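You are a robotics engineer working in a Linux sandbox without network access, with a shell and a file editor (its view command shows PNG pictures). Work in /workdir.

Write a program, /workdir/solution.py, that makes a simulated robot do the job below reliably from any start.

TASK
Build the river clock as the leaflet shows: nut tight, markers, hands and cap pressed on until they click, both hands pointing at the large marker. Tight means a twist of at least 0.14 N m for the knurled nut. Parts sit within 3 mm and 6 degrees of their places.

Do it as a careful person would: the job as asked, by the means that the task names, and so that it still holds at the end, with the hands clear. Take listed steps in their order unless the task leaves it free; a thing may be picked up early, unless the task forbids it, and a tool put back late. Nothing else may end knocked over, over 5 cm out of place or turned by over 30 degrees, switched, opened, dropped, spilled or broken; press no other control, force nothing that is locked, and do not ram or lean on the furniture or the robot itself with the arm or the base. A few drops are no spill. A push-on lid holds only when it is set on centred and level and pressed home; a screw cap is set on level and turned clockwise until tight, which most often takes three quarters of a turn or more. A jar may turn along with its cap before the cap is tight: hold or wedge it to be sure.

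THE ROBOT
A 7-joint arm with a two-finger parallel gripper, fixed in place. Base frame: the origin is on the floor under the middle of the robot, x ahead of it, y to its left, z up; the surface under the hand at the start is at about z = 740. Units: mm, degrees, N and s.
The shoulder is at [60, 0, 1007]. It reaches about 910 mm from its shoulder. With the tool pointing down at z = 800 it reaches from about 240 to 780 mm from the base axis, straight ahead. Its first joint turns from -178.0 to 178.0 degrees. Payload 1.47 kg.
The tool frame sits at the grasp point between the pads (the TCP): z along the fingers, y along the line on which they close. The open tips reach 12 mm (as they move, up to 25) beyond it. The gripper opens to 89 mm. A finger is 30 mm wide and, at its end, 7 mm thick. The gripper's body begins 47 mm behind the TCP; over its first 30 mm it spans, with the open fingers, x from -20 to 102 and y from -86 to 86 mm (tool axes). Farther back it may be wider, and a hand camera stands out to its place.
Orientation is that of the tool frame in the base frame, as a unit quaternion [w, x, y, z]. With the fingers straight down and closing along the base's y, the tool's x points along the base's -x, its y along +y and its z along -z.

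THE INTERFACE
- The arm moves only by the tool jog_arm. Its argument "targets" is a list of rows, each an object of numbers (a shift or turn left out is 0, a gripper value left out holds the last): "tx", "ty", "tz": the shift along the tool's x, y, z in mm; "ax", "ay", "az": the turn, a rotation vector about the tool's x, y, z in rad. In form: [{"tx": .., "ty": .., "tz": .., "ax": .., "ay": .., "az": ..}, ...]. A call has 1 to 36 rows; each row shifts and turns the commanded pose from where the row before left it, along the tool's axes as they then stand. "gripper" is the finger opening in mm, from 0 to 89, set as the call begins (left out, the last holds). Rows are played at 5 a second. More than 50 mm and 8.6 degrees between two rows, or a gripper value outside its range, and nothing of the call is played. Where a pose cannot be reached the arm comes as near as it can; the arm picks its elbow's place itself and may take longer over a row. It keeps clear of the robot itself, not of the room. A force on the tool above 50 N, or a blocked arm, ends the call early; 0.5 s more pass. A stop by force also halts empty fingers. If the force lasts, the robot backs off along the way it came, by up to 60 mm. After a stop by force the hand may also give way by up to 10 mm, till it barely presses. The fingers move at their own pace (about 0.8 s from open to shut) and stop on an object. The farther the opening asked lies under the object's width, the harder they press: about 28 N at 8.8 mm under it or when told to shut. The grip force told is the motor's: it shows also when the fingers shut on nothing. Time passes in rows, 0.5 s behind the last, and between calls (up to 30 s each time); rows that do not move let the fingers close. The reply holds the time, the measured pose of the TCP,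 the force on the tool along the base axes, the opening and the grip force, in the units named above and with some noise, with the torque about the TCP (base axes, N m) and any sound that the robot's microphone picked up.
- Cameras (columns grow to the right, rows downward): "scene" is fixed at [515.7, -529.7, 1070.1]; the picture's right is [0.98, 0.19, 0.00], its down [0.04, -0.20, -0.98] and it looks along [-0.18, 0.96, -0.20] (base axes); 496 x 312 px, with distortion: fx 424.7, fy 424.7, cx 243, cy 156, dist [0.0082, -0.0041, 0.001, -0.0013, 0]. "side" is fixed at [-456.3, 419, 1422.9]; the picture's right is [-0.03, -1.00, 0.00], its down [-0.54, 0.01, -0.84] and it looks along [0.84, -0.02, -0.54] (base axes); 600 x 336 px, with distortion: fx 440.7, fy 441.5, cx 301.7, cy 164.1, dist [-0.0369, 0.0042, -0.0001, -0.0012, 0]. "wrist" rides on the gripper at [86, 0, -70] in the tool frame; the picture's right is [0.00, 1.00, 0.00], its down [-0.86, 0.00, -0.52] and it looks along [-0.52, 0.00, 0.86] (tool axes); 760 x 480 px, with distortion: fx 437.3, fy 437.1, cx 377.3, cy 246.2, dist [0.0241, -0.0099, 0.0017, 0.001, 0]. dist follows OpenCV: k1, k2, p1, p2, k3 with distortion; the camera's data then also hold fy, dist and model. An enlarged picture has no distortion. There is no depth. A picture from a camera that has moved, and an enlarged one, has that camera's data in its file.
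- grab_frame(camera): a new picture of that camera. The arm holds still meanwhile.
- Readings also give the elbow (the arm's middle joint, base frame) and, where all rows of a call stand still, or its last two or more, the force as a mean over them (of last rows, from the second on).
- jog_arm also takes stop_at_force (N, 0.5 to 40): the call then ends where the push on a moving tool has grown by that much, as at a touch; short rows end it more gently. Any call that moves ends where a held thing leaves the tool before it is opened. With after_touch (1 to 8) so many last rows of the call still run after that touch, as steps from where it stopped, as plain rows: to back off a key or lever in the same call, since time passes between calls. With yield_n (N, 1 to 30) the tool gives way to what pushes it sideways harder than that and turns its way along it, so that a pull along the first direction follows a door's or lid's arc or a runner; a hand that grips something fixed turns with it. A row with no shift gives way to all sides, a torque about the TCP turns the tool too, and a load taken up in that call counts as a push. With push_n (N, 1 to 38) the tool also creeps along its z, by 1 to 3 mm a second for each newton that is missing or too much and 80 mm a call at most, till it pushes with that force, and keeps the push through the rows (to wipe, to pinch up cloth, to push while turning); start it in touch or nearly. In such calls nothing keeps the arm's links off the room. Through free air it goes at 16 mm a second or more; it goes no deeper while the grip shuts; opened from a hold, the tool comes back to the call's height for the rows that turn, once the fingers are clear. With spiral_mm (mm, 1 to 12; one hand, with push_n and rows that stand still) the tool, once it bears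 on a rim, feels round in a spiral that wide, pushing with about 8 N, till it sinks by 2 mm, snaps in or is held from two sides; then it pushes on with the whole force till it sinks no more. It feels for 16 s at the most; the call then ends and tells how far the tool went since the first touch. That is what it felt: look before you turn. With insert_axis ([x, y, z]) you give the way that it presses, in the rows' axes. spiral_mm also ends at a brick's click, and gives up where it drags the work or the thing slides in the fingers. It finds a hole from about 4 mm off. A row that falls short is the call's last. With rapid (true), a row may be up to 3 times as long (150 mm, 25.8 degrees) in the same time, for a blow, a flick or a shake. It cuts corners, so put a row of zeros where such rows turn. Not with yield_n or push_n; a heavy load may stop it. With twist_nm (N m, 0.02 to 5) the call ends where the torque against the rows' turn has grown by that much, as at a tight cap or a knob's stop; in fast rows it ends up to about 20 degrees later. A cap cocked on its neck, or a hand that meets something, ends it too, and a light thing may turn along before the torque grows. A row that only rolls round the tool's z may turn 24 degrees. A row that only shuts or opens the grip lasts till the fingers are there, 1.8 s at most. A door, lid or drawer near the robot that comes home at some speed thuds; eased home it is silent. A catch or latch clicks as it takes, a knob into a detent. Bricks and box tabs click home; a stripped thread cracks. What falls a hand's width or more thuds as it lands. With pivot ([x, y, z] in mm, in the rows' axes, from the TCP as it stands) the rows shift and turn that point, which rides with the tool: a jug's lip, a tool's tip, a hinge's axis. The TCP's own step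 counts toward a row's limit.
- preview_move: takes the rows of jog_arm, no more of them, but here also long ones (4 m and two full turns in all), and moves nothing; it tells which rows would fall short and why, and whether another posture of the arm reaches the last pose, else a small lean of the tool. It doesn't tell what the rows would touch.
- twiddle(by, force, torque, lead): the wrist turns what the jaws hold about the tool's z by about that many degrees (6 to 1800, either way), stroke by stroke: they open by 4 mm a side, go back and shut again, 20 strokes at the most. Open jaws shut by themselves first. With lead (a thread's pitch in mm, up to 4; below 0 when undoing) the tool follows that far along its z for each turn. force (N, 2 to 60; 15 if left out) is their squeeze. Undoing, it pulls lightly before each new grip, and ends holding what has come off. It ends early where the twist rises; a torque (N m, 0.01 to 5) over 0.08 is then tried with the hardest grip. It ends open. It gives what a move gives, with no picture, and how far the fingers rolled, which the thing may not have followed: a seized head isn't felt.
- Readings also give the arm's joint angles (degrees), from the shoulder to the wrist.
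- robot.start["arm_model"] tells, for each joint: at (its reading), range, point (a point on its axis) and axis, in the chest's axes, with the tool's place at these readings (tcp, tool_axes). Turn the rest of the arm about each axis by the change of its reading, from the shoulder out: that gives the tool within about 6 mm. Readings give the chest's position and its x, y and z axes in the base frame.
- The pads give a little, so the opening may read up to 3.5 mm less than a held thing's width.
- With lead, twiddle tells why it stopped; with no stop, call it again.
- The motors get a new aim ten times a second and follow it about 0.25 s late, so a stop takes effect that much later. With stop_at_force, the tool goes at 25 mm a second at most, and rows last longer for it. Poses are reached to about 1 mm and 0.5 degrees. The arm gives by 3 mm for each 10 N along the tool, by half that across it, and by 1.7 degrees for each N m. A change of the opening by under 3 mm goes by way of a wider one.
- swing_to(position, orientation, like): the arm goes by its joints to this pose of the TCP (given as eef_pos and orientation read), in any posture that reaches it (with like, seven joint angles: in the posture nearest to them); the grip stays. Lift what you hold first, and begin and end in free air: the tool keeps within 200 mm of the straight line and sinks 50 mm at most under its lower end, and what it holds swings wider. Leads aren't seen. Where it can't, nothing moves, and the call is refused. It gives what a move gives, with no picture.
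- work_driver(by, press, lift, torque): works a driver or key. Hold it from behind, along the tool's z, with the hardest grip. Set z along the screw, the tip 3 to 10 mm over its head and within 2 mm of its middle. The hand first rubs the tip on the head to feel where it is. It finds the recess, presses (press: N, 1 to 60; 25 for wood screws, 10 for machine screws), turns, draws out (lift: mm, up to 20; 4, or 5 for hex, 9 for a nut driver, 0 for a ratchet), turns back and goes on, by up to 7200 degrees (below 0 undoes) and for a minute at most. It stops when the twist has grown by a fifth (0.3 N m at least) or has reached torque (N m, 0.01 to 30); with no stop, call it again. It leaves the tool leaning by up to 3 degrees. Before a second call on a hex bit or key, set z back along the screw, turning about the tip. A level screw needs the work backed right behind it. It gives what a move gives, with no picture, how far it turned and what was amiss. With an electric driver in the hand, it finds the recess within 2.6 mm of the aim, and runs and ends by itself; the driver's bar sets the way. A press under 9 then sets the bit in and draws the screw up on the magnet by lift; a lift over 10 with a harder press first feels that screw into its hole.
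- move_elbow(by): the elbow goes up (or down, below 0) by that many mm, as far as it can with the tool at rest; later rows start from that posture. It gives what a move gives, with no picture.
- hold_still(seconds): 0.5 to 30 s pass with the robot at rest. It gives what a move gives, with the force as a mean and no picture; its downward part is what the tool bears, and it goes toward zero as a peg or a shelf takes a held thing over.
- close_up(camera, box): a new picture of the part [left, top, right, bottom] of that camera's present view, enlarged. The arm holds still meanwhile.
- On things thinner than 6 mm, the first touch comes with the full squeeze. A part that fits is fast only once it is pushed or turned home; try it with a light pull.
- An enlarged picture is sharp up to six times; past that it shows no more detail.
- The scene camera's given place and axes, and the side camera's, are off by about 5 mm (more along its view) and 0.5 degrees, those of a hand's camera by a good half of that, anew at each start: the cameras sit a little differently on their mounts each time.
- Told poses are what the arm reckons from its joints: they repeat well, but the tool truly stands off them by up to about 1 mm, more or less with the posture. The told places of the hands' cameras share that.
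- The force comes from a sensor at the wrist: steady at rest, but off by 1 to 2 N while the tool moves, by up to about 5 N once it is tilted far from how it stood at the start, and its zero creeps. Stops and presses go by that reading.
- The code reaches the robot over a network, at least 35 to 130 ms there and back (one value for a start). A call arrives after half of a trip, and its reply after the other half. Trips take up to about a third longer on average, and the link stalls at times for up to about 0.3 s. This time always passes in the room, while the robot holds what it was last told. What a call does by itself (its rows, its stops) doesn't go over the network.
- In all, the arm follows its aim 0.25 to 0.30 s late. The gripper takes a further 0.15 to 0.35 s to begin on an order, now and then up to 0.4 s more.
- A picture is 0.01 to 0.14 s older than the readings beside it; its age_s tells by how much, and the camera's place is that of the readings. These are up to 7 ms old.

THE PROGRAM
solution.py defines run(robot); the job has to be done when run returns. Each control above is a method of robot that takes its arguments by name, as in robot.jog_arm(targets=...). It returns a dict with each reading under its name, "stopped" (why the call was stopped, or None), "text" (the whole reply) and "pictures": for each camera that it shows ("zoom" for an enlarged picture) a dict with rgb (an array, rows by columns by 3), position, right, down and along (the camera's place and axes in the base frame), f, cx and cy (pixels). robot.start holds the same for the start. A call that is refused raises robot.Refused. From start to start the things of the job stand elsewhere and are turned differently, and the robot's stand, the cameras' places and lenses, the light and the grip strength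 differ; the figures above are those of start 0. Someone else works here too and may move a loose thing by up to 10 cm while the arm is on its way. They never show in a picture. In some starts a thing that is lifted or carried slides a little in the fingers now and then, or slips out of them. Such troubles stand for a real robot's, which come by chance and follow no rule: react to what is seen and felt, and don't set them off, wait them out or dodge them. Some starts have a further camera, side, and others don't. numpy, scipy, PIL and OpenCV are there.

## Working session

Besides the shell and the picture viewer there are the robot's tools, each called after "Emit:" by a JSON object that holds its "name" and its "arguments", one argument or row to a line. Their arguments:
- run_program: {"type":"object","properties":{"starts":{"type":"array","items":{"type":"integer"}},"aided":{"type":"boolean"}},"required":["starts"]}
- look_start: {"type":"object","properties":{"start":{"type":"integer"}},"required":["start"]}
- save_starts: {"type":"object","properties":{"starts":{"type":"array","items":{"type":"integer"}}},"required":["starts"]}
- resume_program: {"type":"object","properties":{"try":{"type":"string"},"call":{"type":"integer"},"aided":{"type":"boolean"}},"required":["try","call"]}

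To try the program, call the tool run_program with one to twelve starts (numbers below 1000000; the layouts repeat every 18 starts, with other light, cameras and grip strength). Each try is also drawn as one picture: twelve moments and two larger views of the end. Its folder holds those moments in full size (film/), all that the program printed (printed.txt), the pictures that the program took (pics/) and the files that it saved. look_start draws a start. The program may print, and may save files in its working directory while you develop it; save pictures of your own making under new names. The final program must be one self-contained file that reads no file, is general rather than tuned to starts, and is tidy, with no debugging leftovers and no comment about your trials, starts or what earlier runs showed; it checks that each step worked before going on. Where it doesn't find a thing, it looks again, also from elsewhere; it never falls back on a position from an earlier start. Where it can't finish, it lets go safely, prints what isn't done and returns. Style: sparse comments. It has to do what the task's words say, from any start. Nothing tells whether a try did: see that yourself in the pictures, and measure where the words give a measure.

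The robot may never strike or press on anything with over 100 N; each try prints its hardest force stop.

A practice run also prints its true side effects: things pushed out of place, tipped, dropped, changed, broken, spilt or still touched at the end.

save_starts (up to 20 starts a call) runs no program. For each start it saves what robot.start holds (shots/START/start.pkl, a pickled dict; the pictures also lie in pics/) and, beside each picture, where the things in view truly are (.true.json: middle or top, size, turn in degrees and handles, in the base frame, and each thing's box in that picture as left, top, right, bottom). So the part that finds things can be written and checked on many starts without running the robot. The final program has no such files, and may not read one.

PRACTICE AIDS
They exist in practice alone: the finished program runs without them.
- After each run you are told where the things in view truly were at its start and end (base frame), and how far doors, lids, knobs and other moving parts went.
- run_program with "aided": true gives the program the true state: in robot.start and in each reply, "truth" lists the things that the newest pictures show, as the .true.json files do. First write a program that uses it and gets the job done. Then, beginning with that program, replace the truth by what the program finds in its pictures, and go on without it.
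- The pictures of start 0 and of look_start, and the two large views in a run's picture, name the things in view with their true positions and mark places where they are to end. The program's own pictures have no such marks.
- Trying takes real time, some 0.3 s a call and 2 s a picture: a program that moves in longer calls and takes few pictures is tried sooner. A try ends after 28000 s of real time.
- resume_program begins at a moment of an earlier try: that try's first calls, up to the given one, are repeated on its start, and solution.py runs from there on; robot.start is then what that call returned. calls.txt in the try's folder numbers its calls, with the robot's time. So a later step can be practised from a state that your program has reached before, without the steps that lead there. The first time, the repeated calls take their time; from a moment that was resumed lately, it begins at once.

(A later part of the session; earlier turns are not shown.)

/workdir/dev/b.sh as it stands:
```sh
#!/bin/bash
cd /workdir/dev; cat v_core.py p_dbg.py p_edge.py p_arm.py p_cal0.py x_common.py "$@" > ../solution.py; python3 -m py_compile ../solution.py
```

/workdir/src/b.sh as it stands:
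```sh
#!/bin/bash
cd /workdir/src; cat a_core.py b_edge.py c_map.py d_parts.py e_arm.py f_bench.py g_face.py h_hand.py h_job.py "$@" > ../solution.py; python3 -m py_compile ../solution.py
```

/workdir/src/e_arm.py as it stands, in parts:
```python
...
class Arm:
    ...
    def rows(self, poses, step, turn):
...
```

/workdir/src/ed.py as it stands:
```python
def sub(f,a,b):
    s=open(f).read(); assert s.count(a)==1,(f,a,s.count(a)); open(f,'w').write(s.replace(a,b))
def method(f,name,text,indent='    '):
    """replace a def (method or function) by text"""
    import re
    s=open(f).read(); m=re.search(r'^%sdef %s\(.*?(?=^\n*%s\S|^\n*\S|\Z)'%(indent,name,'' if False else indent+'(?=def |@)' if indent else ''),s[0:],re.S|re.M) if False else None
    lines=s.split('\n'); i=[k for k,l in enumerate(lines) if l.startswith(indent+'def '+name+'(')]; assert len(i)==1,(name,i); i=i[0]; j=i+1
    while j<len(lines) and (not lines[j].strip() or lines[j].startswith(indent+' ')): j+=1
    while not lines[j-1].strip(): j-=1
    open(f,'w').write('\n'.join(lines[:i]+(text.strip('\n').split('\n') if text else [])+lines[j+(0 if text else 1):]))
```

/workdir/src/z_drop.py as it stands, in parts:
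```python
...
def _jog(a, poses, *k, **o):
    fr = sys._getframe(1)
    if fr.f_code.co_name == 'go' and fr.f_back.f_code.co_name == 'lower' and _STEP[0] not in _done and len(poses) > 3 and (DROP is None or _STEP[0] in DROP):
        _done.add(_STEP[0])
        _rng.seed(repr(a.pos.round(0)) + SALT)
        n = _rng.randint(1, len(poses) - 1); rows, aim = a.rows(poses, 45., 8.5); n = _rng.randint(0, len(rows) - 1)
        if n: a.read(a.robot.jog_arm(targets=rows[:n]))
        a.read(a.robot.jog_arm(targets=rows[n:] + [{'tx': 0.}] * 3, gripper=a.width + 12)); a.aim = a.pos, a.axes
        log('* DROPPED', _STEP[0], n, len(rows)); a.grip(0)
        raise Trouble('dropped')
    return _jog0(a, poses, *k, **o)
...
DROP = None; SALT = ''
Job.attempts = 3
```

Emit:
{"name": "run_program", "arguments": {
  "starts": [124,108],
  "aided": true
}}

```text
start 124: the program ran to its end; ended at 678 s after 414 calls; force stops 0; side effects: none; picture: runs/042_start124/film.png
truly, at the start (base frame, mm): clock movement middle [645.0, 103.0, 774.0], turned 37.0 degrees; clock face middle [313.0, 674.0, 771.0], turned -25.0 degrees; washer middle [616.0, 176.0, 767.0], turned -135.0 degrees; large hour marker middle [532.0, 260.0, 758.0], turned -135.0 degrees; small hour marker middle [426.0, 287.0, 748.0], turned -16.0 degrees; small hour marker middle [701.0, 231.0, 748.0], turned -62.0 degrees; small hour marker middle [466.0, 254.0, 748.0], turned 88.0 degrees; knurled nut middle [639.0, 398.0, 744.0], turned 148.0 degrees; hour hand middle [650.0, 326.0, 744.0], turned -84.0 degrees; minute hand middle [753.0, 403.0, 744.0], turned -16.0 degrees; center cap middle [532.0, 343.0, 745.0], turned -136.0 degrees; drilled block middle [559.0, 233.0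, 753.0], turned -45.0 degrees
truly, at the end (base frame, mm): clock movement middle [448.0, 492.0, 786.0], turned 44.0 degrees; clock face middle [453.0, 495.0, 777.0], turned -45.0 degrees; washer middle [449.0, 491.0, 785.0], turned -136.0 degrees; large hour marker middle [493.0, 535.0, 785.0], turned -119.0 degrees; small hour marker middle [405.0, 447.0, 785.0], turned -9.0 degrees; small hour marker middle [405.0, 535.0, 785.0], turned -37.0 degrees; small hour marker middle [493.0, 448.0, 785.0], turned 101.0 degrees; knurled nut middle [448.0, 492.0, 790.0], turned -98.0 degrees; hour hand middle [459.0, 502.0, 802.0], turned -44.0 degrees; minute hand middle [464.0, 507.0, 811.0], turned -45.0 degrees; center cap middle [448.0, 492.0, 820.0], turned -126.0 degrees; leaflet middle [645.0, 659.0, 873.0], turned -45.0 degrees; drying rest middle [310.0, 669.0, 752.0], turned -37.0 degrees; drilled block middle [559.0, 233.0, 753.0], turned -45.0 degrees

start 108: the program ran to its end; ended at 652 s after 403 calls; force stops 0; side effects: none; picture: runs/042_start108/film.png
truly, at the start (base frame, mm): clock movement middle [204.0, 421.0, 774.0], turned 88.0 degrees; clock face middle [233.0, 632.0, 771.0], turned -24.0 degrees; washer middle [609.0, 173.0, 767.0], turned -123.0 degrees; large hour marker middle [436.0, 348.0, 748.0], turned -147.0 degrees; small hour marker middle [392.0, 399.0, 760.0], turned 54.0 degrees; small hour marker middle [397.0, 321.0, 748.0], turned -147.0 degrees; small hour marker middle [421.0, 153.0, 748.0], turned 34.0 degrees; knurled nut middle [520.0, 394.0, 744.0], turned -71.0 degrees; hour hand middle [666.0, 359.0, 744.0], turned 59.0 degrees; minute hand middle [587.0, 334.0, 744.0], turned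 -46.0 degrees; center cap middle [541.0, 357.0, 745.0], turned -52.0 degrees; drilled block middle [541.0, 217.0, 753.0], turned -33.0 degrees; leaflet middle [570.0, 634.0, 873.0], turned -39.0 degrees
truly, at the end (base frame, mm): clock movement middle [379.0, 491.0, 786.0], turned 45.0 degrees; clock face middle [383.0, 496.0, 777.0], turned -43.0 degrees; washer middle [380.0, 492.0, 785.0], turned -133.0 degrees; large hour marker middle [422.0, 537.0, 785.0], turned -142.0 degrees; small hour marker middle [425.0, 450.0, 785.0], turned -9.0 degrees; small hour marker middle [338.0, 446.0, 785.0], turned -143.0 degrees; small hour marker middle [334.0, 534.0, 785.0], turned 58.0 degrees; knurled nut middle [379.0, 491.0, 790.0], turned 18.0 degrees; hour hand middle [390.0, 502.0, 802.0], turned -43.0 degrees; minute hand middle [394.0, 508.0, 811.0], turned -43.0 degrees; center cap middle [379.0, 491.0, 820.0], turned -43.0 degrees; leaflet middle [570.0, 634.0, 873.0], turned -39.0 degrees; drying rest middle [231.0, 627.0, 752.0], turned -36.0 degrees; drilled block middle [541.0, 217.0, 753.0], turned -33.0 degrees
```

```bash
cd /workdir; for r in 042_start124 042_start108; do echo $r; grep -E '^(\*|!!)' runs/$r/log.txt | grep -v -E '^\* (face|shaft|lowered)' | cut -c1-170; done; grep -h -o ' j [-0-9,]*' runs/042_start1*/log.txt | awk -F, '{print $3}' | sort -n | sed -n '1p;$p'
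```

```text
042_start124
* jig 446.34,490.78,751.01 -45.00
* locate True movement 644.1,103.2,739.0 36.7 axis 0.0,0.0,1.0 TRUE-est 0.9,-0.2,1.0 yaw 37.0 tilt 0
* hold movement -0.0,0.0,30.3 slide,turn 0.5,0.0 TRUE-est 1.8,-1.1,1.0 yaw 37.0 tilt 0
* took movement 644.1,103.2,769.3 yaw 37 lean 0 w 56/69
* hold movement -0.0,0.0,30.3 slide,turn 4.3,0.0 TRUE-est 1.0,0.8,-2.4 yaw 45.0 tilt 0
!! movement: the movement slid in the fingers
* locate True movement 350.3,343.5,740.0 49.8 axis 0.0,0.0,1.0 TRUE-est 1.7,0.5,-0.0 yaw 50.0 tilt 0
* hold movement -0.3,0.0,30.3 slide,turn -0.5,0.0 TRUE-est 1.1,0.0,-0.0 yaw 49.0 tilt 0
* took movement 350.3,343.5,770.3 yaw 50 lean 0 w 56/69
* hold movement -0.3,0.0,30.3 slide,turn 0.7,0.0 TRUE-est 1.2,0.0,0.2 yaw 45.0 tilt 0
* pinches 0.7s [(240, -1), (245, -1), (255, -1), (250, -1), (260, 1), (235, -1), (255, 1), (260, -1)]
* held face 240 -1 offset 0.2,0.0,4.8 yaw -44.7 TRUE-est 3.0,1.0,-1.4 yaw -45.0 tilt 1 shaft 0.0,-0.0,0.0 ray 0.7,0.7,0.0
* washer on False 0.47
* locate True washer 614.4,176.2,765.3 0.0 axis 0.0,0.0,1.0 TRUE-est 1.6,-0.2,0.7 yaw -135.0 tilt 0
* hold washer -0.1,-0.0,21.0 slide,turn 0.6,0.0 TRUE-est 1.8,-0.4,0.7 yaw -135.0 tilt 1
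* took washer 614.4,176.2,786.4 yaw 405 lean 0 w 25/38
* hold washer -0.1,-0.0,21.0 slide,turn 0.4,0.0 TRUE-est 1.6,0.4,0.6 yaw -135.0 tilt 1
* washer on True 0.83
* nut height None
* locate True nut 637.4,397.6,739.2 0.0 axis 0.0,0.0,1.0 TRUE-est 1.6,0.4,0.8 yaw 148.0 tilt 0
* hold nut -0.8,-0.0,27.9 slide,turn 1.9,0.0 TRUE-est 1.8,0.1,0.8 yaw 148.0 tilt 0
* took nut 637.4,397.6,766.9 yaw 35 lean 0 w 22/35
* hold nut -0.8,-0.0,27.9 slide,turn 1.8,0.0 TRUE-est 1.0,-0.2,0.4 yaw -80.0 tilt 0
* twist 0.230
* nut height 34.92820463998248
* locate True cap 530.0,342.7,740.6 0.0 axis 0.0,0.0,1.0 TRUE-est 2.0,0.3,-0.6 yaw -136.0 tilt 0
* locate True large marker 530.9,259.4,749.9 0.0 axis 0.0,0.0,1.0 TRUE-est 1.1,0.6,0.1 yaw -135.0 tilt 0
* locate True small marker 464.3,253.8,739.5 0.0 axis 0.0,0.0,1.0 TRUE-est 1.7,0.2,0.5 yaw 88.0 tilt 0
* hold small marker -0.1,0.0,34.5 slide,turn -0.5,0.0 TRUE-est 1.5,0.6,0.5 yaw 88.0 tilt 0
* took small marker 464.3,253.8,774.1 yaw 32 lean 0 w 12/25
* hold small marker -0.1,0.0,34.5 slide,turn -0.5,0.0 TRUE-est 1.3,0.8,0.3 yaw 100.0 tilt 0
* seated True small marker -0.3,-0.3,-1.4 0.0 0.73 TRUE-est 1.9,0.1,-1.0 yaw 101.0 tilt 0
* locate True small marker 424.5,286.8,740.3 0.0 axis 0.0,0.0,1.0 TRUE-est 1.5,0.2,-0.3 yaw -16.0 tilt 0
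* hold small marker 0.4,-0.0,34.7 slide,turn 0.7,0.0 TRUE-est 1.7,-0.1,-0.3 yaw -16.0 tilt 0
* took small marker 424.5,286.8,774.9 yaw 38 lean 0 w 12/25
* hold small marker 0.4,-0.0,34.7 slide,turn 0.1,0.0 TRUE-est 1.2,0.7,-0.2 yaw -10.0 tilt 0
* seated True small marker 0.1,-0.2,-1.0 0.0 0.70 TRUE-est 1.5,-0.2,-1.1 yaw -10.0 tilt 0
* locate True small marker 699.6,231.5,740.1 0.0 axis 0.0,0.0,1.0 TRUE-est 1.4,-0.5,-0.1 yaw -62.0 tilt 0
* hold small marker -0.3,0.0,34.6 slide,turn 0.5,0.0 TRUE-est 1.4,-0.6,-0.1 yaw -62.0 tilt 1
* took small marker 699.6,231.5,774.7 yaw 20 lean 0 w 12/25
* hold small marker -0.3,0.0,34.6 slide,turn 0.8,0.0 TRUE-est 1.5,0.0,-0.4 yaw -38.0 tilt 0
* seated True small marker -0.1,-0.2,-1.4 0.0 0.70 TRUE-est 1.5,0.3,-1.2 yaw -38.0 tilt 0
* locate True large marker 530.9,259.5,750.1 0.0 axis 0.0,0.0,1.0 TRUE-est 1.1,0.5,-0.1 yaw -135.0 tilt 0
* hold large marker -0.2,0.0,34.9 slide,turn 0.2,0.0 TRUE-est 1.0,-0.4,-0.1 yaw -135.0 tilt 0
* took large marker 530.9,259.5,784.8 yaw 29 lean 0 w 16/29
* hold large marker -0.2,0.0,34.9 slide,turn 0.4,0.0 TRUE-est 1.3,-0.1,-0.4 yaw -120.0 tilt 0
* seated True large marker 0.0,0.0,-0.7 0.0 0.65 TRUE-est 1.8,0.4,-1.0 yaw -119.0 tilt 0
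* locate True hour hand 633.5,324.2,739.8 5.7 axis 0.0,0.0,1.0 TRUE-est 1.6,0.2,0.2 yaw -84.0 tilt 0
* hold hour hand -0.2,-0.0,27.4 slide,turn 0.1,0.2 TRUE-est 2.5,-0.1,0.2 yaw -84.0 tilt 1
* took hour hand 633.5,324.2,767.0 yaw 6 lean 0 w 16/29
* hold hour hand -0.2,-0.0,27.4 slide,turn 0.4,0.4 TRUE-est 1.5,0.8,0.4 yaw -45.0 tilt 0
* seated True hour hand -0.4,0.3,0.7 1.0 0.80 TRUE-est 0.7,0.1,0.3 yaw -45.0 tilt 0
* locate True minute hand 744.6,381.4,740.9 73.6 axis 0.0,0.0,1.0 TRUE-est 2.3,0.5,-0.9 yaw -16.0 tilt 0
* hold minute hand -12.5,-0.0,24.3 slide,turn 2.0,-0.5 TRUE-est 1.8,-0.1,-0.9 yaw -17.0 tilt 0
* took minute hand 746.6,382.5,772.4 yaw 29 lean 22 w 14/27
* locate True minute hand 607.7,321.7,739.6 52.1 axis 0.0,0.0,1.0 TRUE-est 1.8,-0.0,0.4 yaw -38.0 tilt 0
* hold minute hand 0.0,0.0,26.7 slide,turn -0.0,-0.4 TRUE-est 1.5,0.2,0.4 yaw -38.0 tilt 1
* took minute hand 607.7,321.7,766.8 yaw 52 lean 0 w 14/27
* hold minute hand 0.0,0.0,26.7 slide,turn -0.3,-0.5 TRUE-est 1.6,0.6,0.0 yaw -46.0 tilt 1
* seated True minute hand -0.3,0.0,0.1 -0.5 0.87 TRUE-est 1.7,0.2,0.3 yaw -46.0 tilt 0
* locate True cap 530.1,342.9,740.6 0.0 axis 0.0,0.0,1.0 TRUE-est 1.9,0.1,-0.6 yaw -136.0 tilt 0
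* hold cap 0.2,0.0,27.3 slide,turn -0.2,0.0 TRUE-est 1.7,0.4,-0.6 yaw -136.0 tilt 0
* took cap 530.1,342.9,767.7 yaw 36 lean 0 w 12/25
* hold cap 0.2,0.0,27.3 slide,turn 0.1,0.0 TRUE-est 1.4,-0.1,-0.9 yaw -127.0 tilt 0
* seated True cap -0.5,-0.1,1.6 0.0 0.96 TRUE-est 0.6,0.4,0.3 yaw -126.0 tilt 0
!! The clock is built.
042_start108
* jig 379.04,491.16,751.61 -45.06
* locate True small marker 393.3,398.6,752.4 0.0 axis 0.0,0.0,1.0 TRUE-est -1.3,0.4,-0.4 yaw 54.0 tilt 0
* hold small marker -0.4,-0.0,34.9 slide,turn 2.7,0.0 TRUE-est -0.6,0.2,-0.4 yaw 54.0 tilt 0
* took small marker 393.3,398.6,787.0 yaw 110 lean 0 w 12/25
* locate True movement 204.6,421.5,739.3 87.6 axis 0.0,0.0,1.0 TRUE-est -0.6,-0.5,0.7 yaw 88.0 tilt 0
* hold movement -0.0,0.0,30.5 slide,turn 1.0,0.0 TRUE-est -0.2,-0.5,0.7 yaw 87.0 tilt 0
* took movement 204.6,421.5,769.6 yaw 88 lean 0 w 56/69
* hold movement -0.0,0.0,30.5 slide,turn 0.5,0.0 TRUE-est -0.4,-0.2,1.2 yaw 45.0 tilt 0
* pinches 0.7s [(240, -1), (245, -1), (255, -1), (260, 1), (265, 1), (250, -1), (235, -1), (260, -1)]
* held face 240 -1 offset -1.4,-0.0,6.4 yaw -45.5 TRUE-est -0.7,0.1,-1.7 yaw -44.0 tilt 1 shaft -0.4,0.4,0.0 ray 0.7,0.7,0.0
* washer on False 0.56
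* locate True washer 608.7,172.9,765.6 0.0 axis 0.0,0.0,1.0 TRUE-est 0.3,0.1,0.4 yaw -123.0 tilt 0
* hold washer 0.4,-0.0,21.3 slide,turn 1.3,0.0 TRUE-est -0.2,0.4,0.4 yaw -123.0 tilt 0
* took washer 608.7,172.9,786.7 yaw 417 lean 0 w 25/38
* hold washer 0.4,-0.0,21.3 slide,turn 1.0,0.0 TRUE-est -0.5,-0.4,0.7 yaw -135.0 tilt 0
* washer on True 0.94
* nut height None
* locate True nut 520.9,394.0,739.6 0.0 axis 0.0,0.0,1.0 TRUE-est -0.9,0.0,0.4 yaw -71.0 tilt 0
* hold nut 0.2,0.0,28.0 slide,turn 2.0,0.0 TRUE-est 0.0,0.0,0.4 yaw -70.0 tilt 0
* took nut 520.9,394.0,767.2 yaw 71 lean 0 w 22/35
* hold nut 0.2,0.0,28.0 slide,turn 2.0,0.0 TRUE-est -0.4,-0.2,0.3 yaw 37.0 tilt 0
* twist 0.210
* nut height 35.31673264149492
* locate True small marker 331.9,329.3,739.8 0.0 axis 0.0,0.0,1.0 TRUE-est 0.1,-0.3,0.2 yaw -5.0 tilt 0
* hold small marker -0.1,0.0,34.7 slide,turn 0.9,0.0 TRUE-est -0.1,-0.2,0.2 yaw -6.0 tilt 1
* took small marker 331.9,329.3,774.4 yaw 50 lean 0 w 12/25
* hold small marker -0.1,0.0,34.7 slide,turn -0.2,0.0 TRUE-est -0.7,0.6,0.2 yaw -9.0 tilt 1
* seated True small marker 0.3,0.3,0.1 0.0 0.72 TRUE-est -0.8,-0.2,-0.5 yaw -9.0 tilt 0
* locate True large marker 436.9,347.8,740.8 0.0 axis 0.0,0.0,1.0 TRUE-est -0.9,0.2,-0.8 yaw -147.0 tilt 0
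* locate True small marker 397.4,320.6,740.4 0.0 axis 0.0,0.0,1.0 TRUE-est -0.4,0.4,-0.4 yaw -147.0 tilt 0
* hold small marker 0.5,0.0,33.9 slide,turn 0.8,0.0 TRUE-est -0.2,0.2,-0.4 yaw -147.0 tilt 1
* took small marker 397.4,320.6,775.0 yaw 44 lean 0 w 12/25
* hold small marker 0.5,0.0,33.9 slide,turn 1.0,0.0 TRUE-est -0.2,-0.1,-0.5 yaw -144.0 tilt 1
* seated True small marker 0.3,0.1,0.1 0.0 0.75 TRUE-est -0.3,-0.3,-0.7 yaw -144.0 tilt 0
* locate True cap 542.1,357.2,740.9 0.0 axis 0.0,0.0,1.0 TRUE-est -1.1,-0.2,-0.9 yaw -52.0 tilt 0
* locate True small marker 421.6,152.5,740.5 0.0 axis 0.0,0.0,1.0 TRUE-est -0.6,0.5,-0.5 yaw 34.0 tilt 0
* hold small marker -0.1,0.0,34.4 slide,turn 1.1,0.0 TRUE-est -0.5,0.1,-0.5 yaw 34.0 tilt 0
* took small marker 421.6,152.5,775.1 yaw 23 lean 0 w 12/25
* hold small marker -0.1,0.0,34.4 slide,turn 0.8,0.0 TRUE-est -0.2,-0.3,-0.2 yaw 57.0 tilt 0
* seated True small marker 0.1,-0.2,-0.4 0.0 0.66 TRUE-est -0.5,0.0,-0.6 yaw 57.0 tilt 0
* locate True large marker 436.7,347.7,740.6 0.0 axis 0.0,0.0,1.0 TRUE-est -0.7,0.3,-0.6 yaw -147.0 tilt 0
* hold large marker -0.4,0.0,34.6 slide,turn 0.8,0.0 TRUE-est -0.9,-0.6,-0.6 yaw -147.0 tilt 0
* took large marker 436.7,347.7,775.3 yaw 43 lean 0 w 16/29
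* hold large marker -0.4,0.0,34.6 slide,turn 1.0,0.0 TRUE-est -1.0,-0.6,-0.4 yaw -142.0 tilt 0
* seated True large marker 0.3,-0.0,-0.5 0.0 0.68 TRUE-est 0.1,-0.0,-0.8 yaw -143.0 tilt 0
* locate True hour hand 678.8,351.3,740.2 149.1 axis 0.0,0.0,1.0 TRUE-est 0.1,0.0,-0.2 yaw 59.0 tilt 0
* hold hour hand -13.5,-0.0,26.2 slide,turn 0.9,-0.9 TRUE-est -1.9,-0.5,-0.2 yaw 69.0 tilt 1
* took hour hand 684.9,354.7,770.9 yaw 30 lean 12 w 16/29
* locate True hour hand 360.5,281.1,740.5 96.9 axis 0.0,0.0,1.0 TRUE-est -0.6,-0.0,-0.5 yaw 7.0 tilt 0
* hold hour hand -0.4,-0.0,26.6 slide,turn 0.3,-0.4 TRUE-est -0.4,0.0,-0.5 yaw 7.0 tilt 0
* took hour hand 360.5,281.1,767.7 yaw 97 lean 0 w 16/29
* hold hour hand -0.4,-0.0,26.6 slide,turn 1.3,-0.5 TRUE-est -0.4,0.4,-0.7 yaw -43.0 tilt 1
* seated True hour hand 0.1,0.0,0.4 -0.1 0.82 TRUE-est 0.1,-0.3,-0.3 yaw -43.0 tilt 0
* locate True minute hand 571.7,318.6,739.5 43.7 axis 0.0,0.0,1.0 TRUE-est -0.5,0.1,0.5 yaw -46.0 tilt 0
* hold minute hand -0.4,0.0,27.4 slide,turn -0.4,-0.1 TRUE-est -0.3,-0.1,0.5 yaw -46.0 tilt 0
* took minute hand 571.7,318.6,766.6 yaw 44 lean 0 w 14/27
* hold minute hand -0.4,0.0,27.4 slide,turn -0.7,0.1 TRUE-est 0.3,-0.3,0.3 yaw -42.0 tilt 0
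* seated True minute hand 0.1,0.2,0.1 -0.5 0.74 TRUE-est -0.7,0.6,-0.3 yaw -43.0 tilt 0
* locate True cap 542.2,357.0,740.8 0.0 axis 0.0,0.0,1.0 TRUE-est -1.2,-0.0,-0.8 yaw -52.0 tilt 0
* hold cap -0.4,0.0,27.3 slide,turn 0.1,0.0 TRUE-est -0.4,0.3,-0.8 yaw -52.0 tilt 1
* took cap 542.2,357.0,767.9 yaw 37 lean 0 w 12/25
* hold cap -0.4,0.0,27.3 slide,turn 0.1,0.0 TRUE-est -0.8,-0.1,-1.2 yaw -44.0 tilt 1
* seated True cap -0.0,0.1,0.8 0.0 0.99 TRUE-est -0.9,-0.4,-0.3 yaw -43.0 tilt 0
!! The clock is built.
-71
40
```

```bash
cd /workdir/src; rm -rf ../bak2; mkdir ../bak2; cp [a-h]_*.py ../bak2/; python3 - <<'EOF'
from ed import *
sub('z_drop.py',"a.rows(poses, 45., 8.5)","a.rows(poses, o.get('step', 45.), 8.5)")
sub('z_drop.py',"Job.attempts = 3","Job.attempts = 4")
EOF
./b.sh z_dbg.py z_drop.py
```

```text
(no output)
```

Emit:
{"name": "run_program", "arguments": {
  "starts": [1,11],
  "aided": true
}}

```text
start 1: the program ran to its end; ended at 1928 s after 1085 calls; force stops 0; side effects: none; picture: runs/043_start1/film.png
truly, at the start (base frame, mm): clock movement middle [621.0, -61.0, 774.0], turned 46.0 degrees; clock face middle [178.0, 497.0, 771.0], turned -39.0 degrees; washer middle [548.0, 34.0, 767.0], turned -138.0 degrees; large hour marker middle [340.0, 119.0, 748.0], turned 1.0 degrees; small hour marker middle [307.0, 195.0, 748.0], turned -53.0 degrees; small hour marker middle [447.0, 9.0, 748.0], turned 76.0 degrees; small hour marker middle [523.0, 62.0, 758.0], turned -138.0 degrees; knurled nut middle [488.0, 205.0, 744.0], turned 0.0 degrees; hour hand middle [549.0, 147.0, 744.0], turned -84.0 degrees; minute hand middle [699.0, 263.0, 744.0], turned -48.0 degrees; center cap middle [578.0, 225.0, 745.0], turned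 81.0 degrees; drying rest middle [174.0, 493.0, 752.0], turned -51.0 degrees; leaflet middle [582.0, 502.0, 873.0], turned -42.0 degrees
truly, at the end (base frame, mm): clock movement middle [379.0, 350.0, 786.0], turned 45.0 degrees; clock face middle [383.0, 354.0, 777.0], turned -46.0 degrees; washer middle [392.0, 327.0, 785.0], turned -125.0 degrees; large hour marker middle [424.0, 393.0, 785.0], turned 111.0 degrees; small hour marker middle [422.0, 305.0, 785.0], turned 28.0 degrees; small hour marker middle [335.0, 307.0, 785.0], turned 127.0 degrees; small hour marker middle [336.0, 395.0, 785.0], turned -136.0 degrees; knurled nut middle [379.0, 350.0, 788.0], turned 50.0 degrees; hour hand middle [390.0, 360.0, 802.0], turned -47.0 degrees; minute hand middle [380.0, 372.0, 811.0], turned -2.0 degrees; center cap middle [379.0, 350.0, 820.0], turned 98.0 degrees; leaflet middle [582.0, 502.0, 873.0], turned -42.0 degrees; drying rest middle [174.0, 493.0, 752.0], turned -51.0 degrees; drilled block middle [494.0, 94.0, 753.0], turned -48.0 degrees

start 11: the program ran to its end; ended at 1654 s after 901 calls; force stops 0; side effects: none; picture: runs/043_start11/film.png
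truly, at the start (base frame, mm): clock movement middle [643.0, 101.0, 774.0], turned 128.0 degrees; clock face middle [278.0, 497.0, 771.0], turned -27.0 degrees; washer middle [600.0, 44.0, 767.0], turned -136.0 degrees; large hour marker middle [447.0, 82.0, 748.0], turned -163.0 degrees; small hour marker middle [455.0, 198.0, 748.0], turned 98.0 degrees; small hour marker middle [585.0, -10.0, 748.0], turned -163.0 degrees; small hour marker middle [517.0, 41.0, 748.0], turned 18.0 degrees; knurled nut middle [555.0, 241.0, 744.0], turned -118.0 degrees; hour hand middle [628.0, 253.0, 744.0], turned 24.0 degrees; minute hand middle [759.0, 242.0, 744.0], turned -52.0 degrees; center cap middle [542.0, 302.0, 745.0], turned 145.0 degrees; drilled block middle [543.0, 102.0, 753.0], turned -46.0 degrees
truly, at the end (base frame, mm): clock movement middle [414.0, 386.0, 786.0], turned 135.0 degrees; clock face middle [418.0, 391.0, 777.0], turned -43.0 degrees; washer middle [414.0, 387.0, 785.0], turned -116.0 degrees; large hour marker middle [457.0, 432.0, 785.0], turned -144.0 degrees; small hour marker middle [459.0, 344.0, 785.0], turned 48.0 degrees; small hour marker middle [369.0, 429.0, 785.0], turned -109.0 degrees; small hour marker middle [372.0, 341.0, 785.0], turned 143.0 degrees; knurled nut middle [414.0, 386.0, 790.0], turned 13.0 degrees; hour hand middle [424.0, 397.0, 802.0], turned -43.0 degrees; minute hand middle [429.0, 403.0, 811.0], turned -43.0 degrees; center cap middle [469.0, 371.0, 757.0], turned 147.0 degrees
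```

```bash
cd /workdir; for r in 043_start1; do echo $r; grep -E '^(\*|!!)' runs/$r/log.txt | grep -v -E '^\* (face|shaft|lowered|hold|pinches)' | uniq | sed 's/TRUE-est/T/; s/axis 0.0,0.0,1.0//' | cut -c1-140; done
```

```text
043_start1
* jig 378.94,350.82,751.47 -44.93
* locate True movement 621.7,-60.2,738.7 46.4  T -0.7,-0.8,1.3 yaw 46.0 tilt 0
* took movement 621.7,-60.2,769.1 yaw 46 lean 0 w 56/69
* DROPPED movement 22 27
!! movement: dropped
* tilted clock movement [378.0, 333.0, 791.0] 8 [752.0, 830.0]
* locate True movement 379.2,329.0,756.6 136.8 axis -0.0,0.1,1.0 T -1.2,4.0,-4.6 yaw 46.0 tilt 8
* took movement 379.1,333.6,809.8 yaw 76 lean 0 w 10/23
* locate True movement 630.5,93.8,738.5 70.1  T -0.5,-0.8,1.5 yaw -20.0 tilt 0
* took movement 630.5,93.8,768.8 yaw 340 lean 0 w 56/69
* STEP OK movement
* locate False stud 98.5,551.4,740.0 0.0  
* held face 195 1 offset -3.4,-0.0,2.0 yaw -46.0 T -0.2,-0.5,-2.5 yaw -46.0 tilt 1 shaft -0.1,-0.1,0.0 ray 0.5,-0.9,0.0
* STEP OK face
* washer on False 0.36
* locate True washer 549.4,34.1,765.6 0.0  T -1.4,-0.1,0.4 yaw -138.0 tilt 0
* took washer 549.4,34.1,786.7 yaw 401 lean 0 w 25/32
* DROPPED washer 19 23
!! washer: dropped
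* washer on False 0.34
* locate True washer 387.7,336.2,783.6 0.0  T -0.7,-0.2,0.4 yaw -132.0 tilt 0
* locate True washer 388.0,336.4,783.5 0.0  T -1.0,-0.4,0.5 yaw -132.0 tilt 0
!! washer: the washer cannot be taken where it is
* washer on False 0.38
!! washer: the arm stopped on its way: out of reach
* washer on False 0.38
* locate False washer 318.5,397.4,783.7 0.0  T 68.5,-61.4,0.3 yaw -132.0 tilt 0
* locate True washer 387.8,336.3,783.6 0.0  T -0.8,-0.3,0.4 yaw -132.0 tilt 0
* locate True washer 387.8,336.3,783.5 0.0  T -0.8,-0.3,0.5 yaw -132.0 tilt 0
!! washer: the washer cannot be taken where it is
* STEP FAILED washer the washer could not be fitted
* nut height None
* locate True nut 488.6,204.9,739.3 0.0  T -0.6,0.1,0.7 yaw 0.0 tilt 0
* took nut 488.6,204.9,766.9 yaw 26 lean 0 w 22/35
* DROPPED nut 6 21
!! nut: dropped
* nut height None
* locate True nut 451.2,256.9,739.8 0.0  T -1.2,-0.9,0.2 yaw 59.0 tilt 0
* took nut 451.2,256.9,767.4 yaw -42 lean 0 w 22/35
* twist 0.170
* nut height 32.31523610445606
* STEP OK nut
* locate True small marker 308.4,195.5,740.7 0.0  T -1.4,-0.5,-0.7 yaw -53.0 tilt 0
* took small marker 308.4,195.5,775.3 yaw 38 lean 0 w 12/25
* DROPPED marker at 3 0 10
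!! marker at 3: dropped
* tilted small hour marker [327.0, 212.0, 746.0] 90 [739.0, 753.0]
* locate True small marker 321.6,207.4,745.8 99.0 axis 0.8,0.6,0.0 T 5.4,4.6,-6.8 yaw -51.0 tilt 90
* took small marker 339.8,222.2,766.3 yaw 39 lean 0 w 12/25
* locate True small marker 378.2,284.0,784.1 0.0  T -1.2,-1.0,-0.1 yaw 25.0 tilt 0
* took small marker 378.2,284.0,818.8 yaw 42 lean 0 w 12/25
!! marker at 3: no way to bring the small marker to its place
* locate True small marker 476.5,229.3,740.5 0.0  T -1.5,-0.3,-0.5 yaw 12.0 tilt 0
* took small marker 476.5,229.3,775.1 yaw 29 lean 0 w 12/25
!! marker at 3: no way to bring the small marker to its place
* locate True small marker 476.6,229.2,740.7 0.0  T -0.6,-1.2,-0.7 yaw 13.0 tilt 0
* took small marker 476.6,229.2,775.3 yaw 29 lean 0 w 12/25
* seated True small marker -0.4,-0.3,-0.8 0.0 0.71 T -1.0,-0.8,-0.5 yaw 27.0 tilt 0
* STEP OK marker at 3
* locate True cap 578.9,225.8,741.0 0.0  T -0.9,-0.8,-1.0 yaw 81.0 tilt 0
* locate True cap 524.1,63.0,766.5 180.0 axis 0.0,0.0,-1.0 
* locate True small marker 447.7,8.8,740.2 0.0  T -0.7,0.2,-0.2 yaw 76.0 tilt 0
* took small marker 447.7,8.8,774.8 yaw 1 lean 0 w 12/25
* DROPPED marker at 6 5 19
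!! marker at 6: dropped
* locate True large marker 341.4,119.1,740.7 0.0  T -1.4,-0.1,-0.7 yaw 1.0 tilt 0
* locate True small marker 409.0,112.2,740.7 0.0  T -1.0,-0.2,-0.7 yaw 102.0 tilt 0
* took small marker 409.0,112.2,775.4 yaw 18 lean 0 w 12/25
* seated True small marker -0.1,-0.3,-0.2 0.0 0.70 T -0.6,-0.5,-0.3 yaw 127.0 tilt 0
* STEP OK marker at 6
* locate False small marker 379.1,350.6,783.5 45.1  T 41.9,-45.6,-7.5 yaw 27.0 tilt 0
* locate True large marker 341.2,119.2,740.7 0.0  T -1.2,-0.2,-0.7 yaw 1.0 tilt 0
* locate True cap 524.2,62.9,766.2 180.0 axis 0.0,0.0,-1.0 T 53.8,162.1,-26.2 yaw 81.0 tilt 0
* locate True cap 578.7,225.9,740.8 0.0  T -0.7,-0.9,-0.8 yaw 81.0 tilt 0
* locate True large marker 341.2,119.0,740.6 0.0  T -1.2,-0.0,-0.6 yaw 1.0 tilt 0
* locate True small marker 524.2,62.8,750.5 0.0  T -1.2,-0.8,-0.5 yaw -138.0 tilt 0
* took small marker 524.2,62.8,785.1 yaw 8 lean 0 w 12/25
* DROPPED marker at 9 13 27
!! marker at 9: dropped
* tilted small hour marker [431.0, 237.0, 746.0] 90 [739.0, 753.0]
* locate True small marker 438.0,233.0,746.3 143.9 axis -0.8,0.6,0.0 T -7.0,4.0,-7.3 yaw -126.0 tilt 90
* took small marker 436.8,233.9,766.5 yaw 324 lean 0 w 12/25
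* locate True small marker 479.6,221.8,745.8 118.5 axis -0.5,0.9,0.0 T -4.6,6.2,-6.8 yaw -151.0 tilt 90
* took small marker 468.3,242.4,765.9 yaw 119 lean 0 w 12/25
* locate True small marker 379.3,283.7,784.2 0.0  T -1.3,-0.7,-0.2 yaw -138.0 tilt 0
* took small marker 379.3,283.7,818.9 yaw 42 lean 0 w 12/25
!! marker at 9: no way to bring the small marker to its place
* locate True small marker 476.5,229.6,740.9 0.0  T -1.5,-0.6,-0.9 yaw -150.0 tilt 0
* took small marker 476.5,229.6,775.6 yaw 29 lean 0 w 12/25
* seated True small marker -0.6,-0.6,-0.3 0.0 0.70 T -1.4,-1.0,-0.4 yaw -136.0 tilt 0
* STEP OK marker at 9
* locate True cap 578.8,225.9,741.0 0.0  T -0.8,-0.9,-1.0 yaw 81.0 tilt 0
* locate True large marker 341.1,119.2,740.7 0.0  T -1.1,-0.2,-0.7 yaw 1.0 tilt 0
* took large marker 341.1,119.2,775.4 yaw 23 lean 0 w 16/29
* DROPPED marker at 12 17 19
!! marker at 12: dropped
* tilted large hour marker [426.0, 394.0, 788.0] 25 [777.0, 800.0]
* locate True large marker 428.4,396.1,780.0 0.0  T -2.4,-2.1,-3.0 yaw 28.0 tilt 25
* took large marker 428.4,396.1,814.7 yaw 47 lean 0 w 16/29
!! marker at 12: the large marker does not click
* tilted large hour marker [483.0, 232.0, 748.0] 90 [739.0, 758.0]
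* locate True large marker 477.0,228.5,748.6 29.6 axis 0.9,0.5,0.0 T 6.0,3.5,-9.6 yaw -60.0 tilt 90
* took large marker 497.5,240.1,766.7 yaw 30 lean 0 w 16/29
* locate True large marker 378.7,284.9,784.2 0.0  T -0.7,-0.9,-0.2 yaw 109.0 tilt 0
* took large marker 378.7,284.9,818.9 yaw 42 lean 0 w 16/29
* seated True large marker 0.6,0.1,-0.1 0.0 0.72 T 0.2,-0.4,-0.4 yaw 111.0 tilt 0
* STEP OK marker at 12
* locate True hour hand 534.6,145.7,740.2 6.0  T -0.5,-0.3,-0.2 yaw -84.0 tilt 0
* took hour hand 534.6,145.7,767.4 yaw 6 lean 0 w 16/29
* DROPPED hour hand 6 17
!! hour hand: dropped
* locate True hour hand 469.1,241.3,740.3 24.5  T -0.7,-0.6,-0.3 yaw -65.0 tilt 0
* took hour hand 469.1,241.3,767.5 yaw 24 lean 0 w 16/29
* seated True hour hand -0.0,-0.3,0.6 -0.2 0.74 T -0.5,-0.6,-0.2 yaw -47.0 tilt 0
* STEP OK hour hand
* locate True minute hand 683.3,248.8,740.9 42.5  T -0.6,-0.5,-0.9 yaw -48.0 tilt 0
* took minute hand 683.3,248.8,769.6 yaw 22 lean 0 w 14/27
* locate True minute hand 613.2,149.4,740.6 26.2  T -1.0,0.0,-0.6 yaw -64.0 tilt 0
* took minute hand 613.2,149.4,767.8 yaw 26 lean 0 w 14/27
* DROPPED minute hand 17 20
!! minute hand: dropped
* tilted minute hand [381.0, 369.0, 806.0] 40 [784.0, 828.0]
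* locate False minute hand 379.5,350.0,783.5 45.1  T -0.8,-2.9,0.5 yaw -6.0 tilt 40
* tilted minute hand [381.0, 369.0, 806.0] 40 [784.0, 828.0]
!! minute hand: no minute hand could be found and taken
* tilted minute hand [381.0, 369.0, 806.0] 40 [784.0, 828.0]
* locate False minute hand 379.6,350.2,783.5 45.1  T -0.9,-3.1,0.5 yaw -6.0 tilt 40
* tilted minute hand [381.0, 369.0, 806.0] 40 [784.0, 828.0]
!! minute hand: no minute hand could be found and taken
* tilted minute hand [381.0, 369.0, 806.0] 40 [784.0, 828.0]
* locate False minute hand 379.7,350.3,783.5 45.1  T -1.0,-3.2,0.5 yaw -6.0 tilt 40
* tilted minute hand [381.0, 369.0, 806.0] 40 [784.0, 828.0]
!! minute hand: no minute hand could be found and taken
* STEP FAILED minute hand the minute hand could not be fitted
* locate True cap 578.9,225.7,740.9 0.0  T -0.9,-0.7,-0.9 yaw 81.0 tilt 0
* took cap 578.9,225.7,768.0 yaw 24 lean 0 w 12/25
* DROPPED cap 1 16
!! cap: dropped
* tilted minute hand [381.0, 369.0, 806.0] 40 [784.0, 828.0]
* locate True cap 549.9,245.4,740.8 0.0  T -0.9,-0.4,-0.8 yaw 79.0 tilt 0
* took cap 549.9,245.4,767.9 yaw 27 lean 0 w 12/25
* seated True cap 0.3,0.1,1.1 0.0 0.91 T -0.7,-0.3,-0.2 yaw 98.0 tilt 0
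* STEP OK cap
!! The clock is built.
```

```bash
cd /workdir; for r in 043_start11; do echo $r; grep -E '^(\*|!!)' runs/$r/log.txt | grep -v -E '^\* (face|shaft|lowered|hold|pinches|seated True|STEP OK)' | uniq | sed 's/TRUE-est/T/; s/axis 0.0,0.0,1.0//' | cut -c1-140; done
```

```text
043_start11
* jig 413.66,385.37,751.32 -44.93
* locate True movement 642.4,100.8,738.5 38.3  T 0.6,0.2,1.5 yaw 128.0 tilt 0
* took movement 642.4,100.8,768.8 yaw 38 lean 0 w 56/69
* DROPPED movement 19 20
!! movement: dropped
* locate True movement 414.2,386.0,750.8 45.1  T -0.2,-0.0,1.2 yaw 135.0 tilt 0
* took movement 414.2,386.0,781.1 yaw 45 lean 0 w 56/69
* held face 240 -1 offset -1.4,0.0,2.8 yaw -44.1 T -0.7,-0.1,-3.4 yaw -44.0 tilt 1 shaft 0.3,-0.3,0.0 ray 0.7,0.7,0.0
* washer on False 0.48
* locate True washer 599.6,43.9,765.3 0.0  T 0.4,0.1,0.7 yaw -136.0 tilt 0
* took washer 599.6,43.9,786.4 yaw 405 lean 0 w 25/38
* DROPPED washer 9 24
!! washer: dropped
* washer on False 0.47
* locate True washer 511.4,208.1,739.4 0.0  T -0.4,-0.1,0.6 yaw -136.0 tilt 0
!! washer: the fingers missed the washer
* washer on False 0.47
* locate True washer 509.3,212.4,739.3 0.0  T -0.3,-0.4,0.7 yaw -135.0 tilt 0
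* took washer 503.0,209.4,767.5 yaw 25 lean 45 w 24/38
* washer on True 0.89
* nut height None
* locate True nut 555.5,240.8,739.6 0.0  T -0.5,0.2,0.4 yaw -118.0 tilt 0
* took nut 555.5,240.8,767.2 yaw 26 lean 0 w 22/35
* DROPPED nut 18 20
!! nut: dropped
* nut height 39.447489864016006
* twist 0.180
* nut height 34.87538704273993
* locate True cap 542.5,301.6,740.5 0.0  T -0.5,0.4,-0.5 yaw 145.0 tilt 0
* locate True small marker 454.7,198.6,739.6 0.0  T 0.3,-0.6,0.4 yaw 98.0 tilt 0
* took small marker 454.7,198.6,774.2 yaw 27 lean 0 w 12/25
* DROPPED marker at 3 8 10
!! marker at 3: dropped
* tilted small hour marker [506.0, 195.0, 746.0] 90 [738.0, 755.0]
* locate True small marker 497.6,193.5,746.6 12.0 axis 1.0,0.2,0.0 T 8.4,1.5,-8.6 yaw -79.0 tilt 90
* took small marker 520.6,198.3,766.7 yaw 12 lean 0 w 12/19
* locate True small marker 416.3,319.0,783.6 0.0  T -0.3,0.0,0.4 yaw 43.0 tilt 0
* took small marker 416.3,319.0,818.2 yaw 42 lean 0 w 12/25
* locate True large marker 446.4,82.7,740.1 0.0  T 0.6,-0.7,-0.1 yaw -163.0 tilt 0
* locate True small marker 517.1,41.9,740.4 0.0  T -0.1,-0.9,-0.4 yaw 18.0 tilt 0
* took small marker 517.1,41.9,775.0 yaw 5 lean 0 w 12/25
* DROPPED marker at 6 12 21
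!! marker at 6: dropped
* tilted small hour marker [433.0, 240.0, 746.0] 90 [738.0, 755.0]
* locate True small marker 425.1,239.8,746.0 -0.6 axis 1.0,-0.0,0.0 T 7.9,0.2,-8.0 yaw 90.0 tilt 90
* took small marker 448.6,239.6,766.1 yaw -1 lean 0 w 12/19
* locate True small marker 417.1,318.6,784.3 -110.3  T -0.1,0.4,-0.3 yaw 137.0 tilt 0
* took small marker 417.1,318.6,818.9 yaw 42 lean 0 w 12/25
* locate True small marker 584.6,-9.6,740.3 0.0  T 0.4,-0.4,-0.3 yaw -163.0 tilt 0
* took small marker 584.6,-9.6,774.9 yaw -9 lean 0 w 12/25
* DROPPED marker at 9 10 31
!! marker at 9: dropped
* locate True small marker 507.3,149.0,757.8 0.0  T -0.3,0.0,0.2 yaw -137.0 tilt 0
* took small marker 507.3,149.0,792.4 yaw 18 lean 0 w 12/25
* locate True large marker 446.2,82.2,739.6 0.0  T 0.8,-0.2,0.4 yaw -163.0 tilt 0
* took large marker 446.2,82.2,774.3 yaw 12 lean 0 w 16/29
* DROPPED marker at 12 3 20
!! marker at 12: dropped
* locate True large marker 449.5,164.2,740.0 0.0  T 0.5,-0.2,-0.0 yaw -153.0 tilt 0
* took large marker 449.5,164.2,774.7 yaw -22 lean 0 w 16/29
* locate True hour hand 634.3,239.0,740.6 114.0  T -0.2,0.3,-0.6 yaw 24.0 tilt 0
* took hour hand 634.3,239.0,767.8 yaw 114 lean 0 w 16/29
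* DROPPED hour hand 14 18
!! hour hand: dropped
* locate True hour hand 431.4,371.7,784.3 49.5  T -0.2,-0.0,-0.3 yaw -41.0 tilt 0
* took hour hand 431.4,371.7,813.0 yaw -37 lean 0 w 16/29
* locate True hour hand 567.7,224.1,740.6 66.9  T -0.5,0.1,-0.6 yaw -23.0 tilt 0
* took hour hand 567.7,224.1,767.8 yaw 67 lean 0 w 16/29
* locate True minute hand 741.2,227.7,740.0 38.3  T 0.4,0.7,0.0 yaw -52.0 tilt 0
* took minute hand 747.9,230.0,770.7 yaw 18 lean 12 w 14/27
* locate True minute hand 590.8,231.5,740.3 34.7  T 0.1,-0.1,-0.3 yaw -55.0 tilt 0
* took minute hand 590.8,231.5,767.5 yaw 35 lean 0 w 14/27
* DROPPED minute hand 5 16
!! minute hand: dropped
* locate True minute hand 522.9,301.7,739.8 37.4  T -0.5,1.0,0.2 yaw -53.0 tilt 0
* took minute hand 522.9,301.7,768.4 yaw 11 lean 0 w 14/27
* locate True minute hand 566.9,224.6,739.9 34.4  T -0.2,0.1,0.1 yaw -56.0 tilt 0
* took minute hand 566.9,224.6,767.1 yaw 34 lean 0 w 14/27
* locate True cap 542.7,302.7,740.4 0.0  T -0.7,0.3,-0.4 yaw 143.0 tilt 0
* took cap 542.7,302.7,767.5 yaw 32 lean 0 w 12/25
* DROPPED cap 3 12
!! cap: dropped
* locate False stud 625.2,49.9,740.0 0.0  
* locate False stud 353.2,435.9,783.8 0.0  
* locate False cap 413.7,386.4,783.3 45.1  T 55.3,-15.4,-31.3 yaw 147.0 tilt 0
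* locate False stud 979.2,97.9,740.0 0.0  
* locate False stud 143.2,517.9,740.0 0.0  
* locate False stud 613.2,63.9,740.0 0.0  
!! cap: no cap could be found and taken
* locate False stud 137.2,511.9,740.0 0.0  
* locate False stud 353.2,435.9,783.8 0.0  
* locate False cap 413.8,386.4,783.3 45.1  T 55.2,-15.4,-31.3 yaw 147.0 tilt 0
* locate False stud 979.2,97.9,740.0 0.0  
* locate False stud 545.2,99.9,757.0 0.0  
* locate False stud 89.2,419.9,740.0 0.0  
!! cap: no cap could be found and taken
* locate False stud 551.2,125.9,740.0 0.0  
* locate False stud 609.2,67.9,740.0 0.0  
* locate False cap 413.8,386.0,783.3 45.1  T 55.2,-15.0,-31.3 yaw 147.0 tilt 0
* locate False stud 979.2,97.9,740.0 0.0  
* locate False stud 825.2,451.9,740.0 0.0  
* locate False stud 353.2,435.9,783.8 0.0  
!! cap: no cap could be found and taken
* STEP FAILED cap the cap could not be fitted
!! The clock is built.
```

```bash
cd /workdir; grep -n -B7 -A3 'out of reach' runs/043_start1/log.txt | cut -c1-260 | head -40; echo; grep -n -B8 'fingers missed the washer' runs/043_start11/log.txt | cut -c1-220;  grep -n -B9 'took washer 503' runs/043_start11/log.txt | cut -c1-220
```

```text
202-    stud 446.5,9.4,740.0 yaw 0.0  
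203-    stud 340.5,117.4,740.0 yaw 0.0  
204- #159 280 _jog<go 379.7,350.6,873.3 y-25.0,-0.0 d 0.3,0.3,0.1 F 0.1,0.0,-0.0 T -0.01,-0.03,-0.01 w 49.6 0 j -7,14,57,124,-15,49,84
205- #161 283 _jog<go 380.2,350.2,873.5 y44.8,0.1 d 0.8,-0.0,0.3 F 0.0,-0.0,0.3 T 0.01,-0.02,-0.01 w 49.6 0 j -19,20,70,123,-25,52,21
206-* shaft 379.53,350.12,751.47 0.93 TRUE-est -0.5,-0.1,0.5 yaw 45.0 tilt 0
207-* washer on False 0.38
208- #163 286 _jog<go 278.2,104.0,812.8 y95.5,-0.1 d -0.3,0.7,0.1 F -0.2,-0.6,0.1 T -0.02,0.03,-0.01 w 39.7 0 j -103,52,117,169,-56,58,-30
209: #165 289 _jog<go 244.3,87.5,813.2 y30.9,1.5 d 196.2,93.4,2.1 F 0.0,-0.2,0.2 T 0.02,0.01,0.00 w 39.7 0 j -142,47,159,181,-22,45,8 out of reach, approached as far as the arm can: row 9 (row 9: the arm would meet the robot's body; short by 5.0 mm and 8.0 deg
210:!! washer: the arm stopped on its way: out of reach
211- #166 290 _jog<grip 244.3,87.5,813.2 y30.9,1.5 d 0.0,0.0,0.0 F 0.2,0.0,0.0 T 0.00,0.02,0.00 w 49.6 0 j -142,47,159,181,-22,45,8
212- #167 292 _jog<get_free 244.3,87.1,853.0 y30.9,1.7 d 0.0,-0.4,-0.2 F -0.1,0.0,0.3 T 0.00,-0.02,-0.01 w 49.6 0 j -136,58,155,177,-24,59,12
213- #168 297 _jog<go 616.2,-34.2,1135.9 y45.0,31.2 d 0.4,-0.0,-0.5 F 0.1,0.0,-0.4 T 0.01,-0.08,0.00 w 88.7 0 j -90,35,100,97,-16,64,-37

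159-* washer on False 0.47
160- #127 231 _jog<go 511.5,209.0,813.0 y94.9,-0.1 d 0.1,0.1,0.2 F 0.2,-0.1,-0.2 T -0.09,-0.01,0.00 w 39.7 0 j 28,18,-3,122,1,40,-71
161- #129 234 _jog<go 475.2,193.7,801.0 y24.8,31.9 d -0.7,0.3,-0.3 F 0.4,1.0,-1.8 T -0.11,-0.07,-0.09 w 39.7 0 j 45,14,-12,132,142,-3,-133
162-* locate True washer 511.4,208.1,739.4 0.0 axis 0.0,0.0,1.0 TRUE-est -0.4,-0.1,0.6 yaw -136.0 tilt 0
163- #131 237 _jog<go 505.0,204.0,772.2 y32.3,45.1 d -0.5,-0.4,-0.4 F 0.4,1.1,-2.3 T 0.02,-0.17,-0.08 w 37.5 0 j 54,20,-28,136,154,22,-152
164- #132 239 _jog<feel 505.3,203.9,768.5 y32.2,44.9 d -0.2,-0.5,4.9 F 0.3,1.1,-1.9 T 0.00,-0.14,-0.09 w 37.5 0 j 54,21,-28,136,154,23,-152 stopped in row 5: TOUCH
165- #133 240 _jog<feel 505.3,204.1,768.5 y32.3,45.1 d -0.2,-0.3,4.9 F -0.1,1.1,-1.6 T -0.01,-0.17,-0.10 w 37.5 0 j 54,21,-28,136,154,23,-152 stopped in row 3: TOUCH
166- #134 242 _jog<grip 505.9,204.3,770.3 y32.3,45.2 d 0.6,0.2,1.8 F 0.2,1.2,-0.1 T 0.01,-0.14,-0.10 w 17.7 0 j 54,21,-28,136,154,23,-152
167:!! washer: the fingers missed the washer
194- #148 270 _jog<go 509.4,210.5,812.9 y94.9,0.0 d 0.0,-0.4,0.1 F 0.3,0.0,0.0 T -0.07,-0.04,0.00 w 40.0 0 j 38,18,-14,122,6,41,-75
195- #150 274 _jog<go 474.1,194.5,801.6 y25.3,32.1 d 0.1,-0.7,0.3 F -0.1,0.9,-1.9 T -0.06,-0.09,-0.07 w 40.0 0 j 50,14,-16,133,138,-2,-129
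196-* locate True washer 509.3,212.4,739.3 0.0 axis 0.0,0.0,1.0 TRUE-est -0.3,-0.4,0.7 yaw -135.0 tilt 0
197- #152 277 _jog<go 502.5,210.2,771.9 y25.2,45.0 d -0.5,0.8,-0.6 F 0.4,1.6,-2.6 T -0.04,-0.21,-0.13 w 38.1 0 j 74,26,-43,136,161,21,-144
198- #153 278 _jog<feel 503.0,209.3,768.2 y25.3,45.0 d 0.0,-0.1,4.6 F 0.4,0.6,-1.1 T -0.01,-0.14,-0.09 w 38.1 0 j 73,26,-43,136,161,21,-144 stopped in row 5: TOUCH
199- #154 280 _jog<feel 502.8,209.6,768.2 y25.3,45.0 d -0.2,0.2,4.6 F 0.2,0.6,-1.3 T 0.01,-0.14,-0.05 w 38.1 0 j 74,26,-43,136,161,21,-144 stopped in row 3: TOUCH
200- #155 282 _jog<grip 502.9,210.0,769.0 y25.3,45.1 d 0.1,0.4,0.8 F 0.0,1.3,-0.1 T -0.01,-0.15,-0.09 w 23.2 11 j 74,26,-43,136,161,21,-144
201-* hold washer -16.3,0.0,25.8 slide,turn 1.2,0.0 TRUE-est -0.0,0.0,0.7 yaw -135.0 tilt 0
202- #157 283 _jog<take 502.4,209.7,781.8 y25.4,45.0 d -0.4,0.1,-0.4 F 0.2,1.2,-2.1 T -0.02,-0.19,-0.12 w 22.9 10 j 74,24,-44,136,160,19,-144
203:* took washer 503.0,209.4,767.5 yaw 25 lean 45 w 24/38
```

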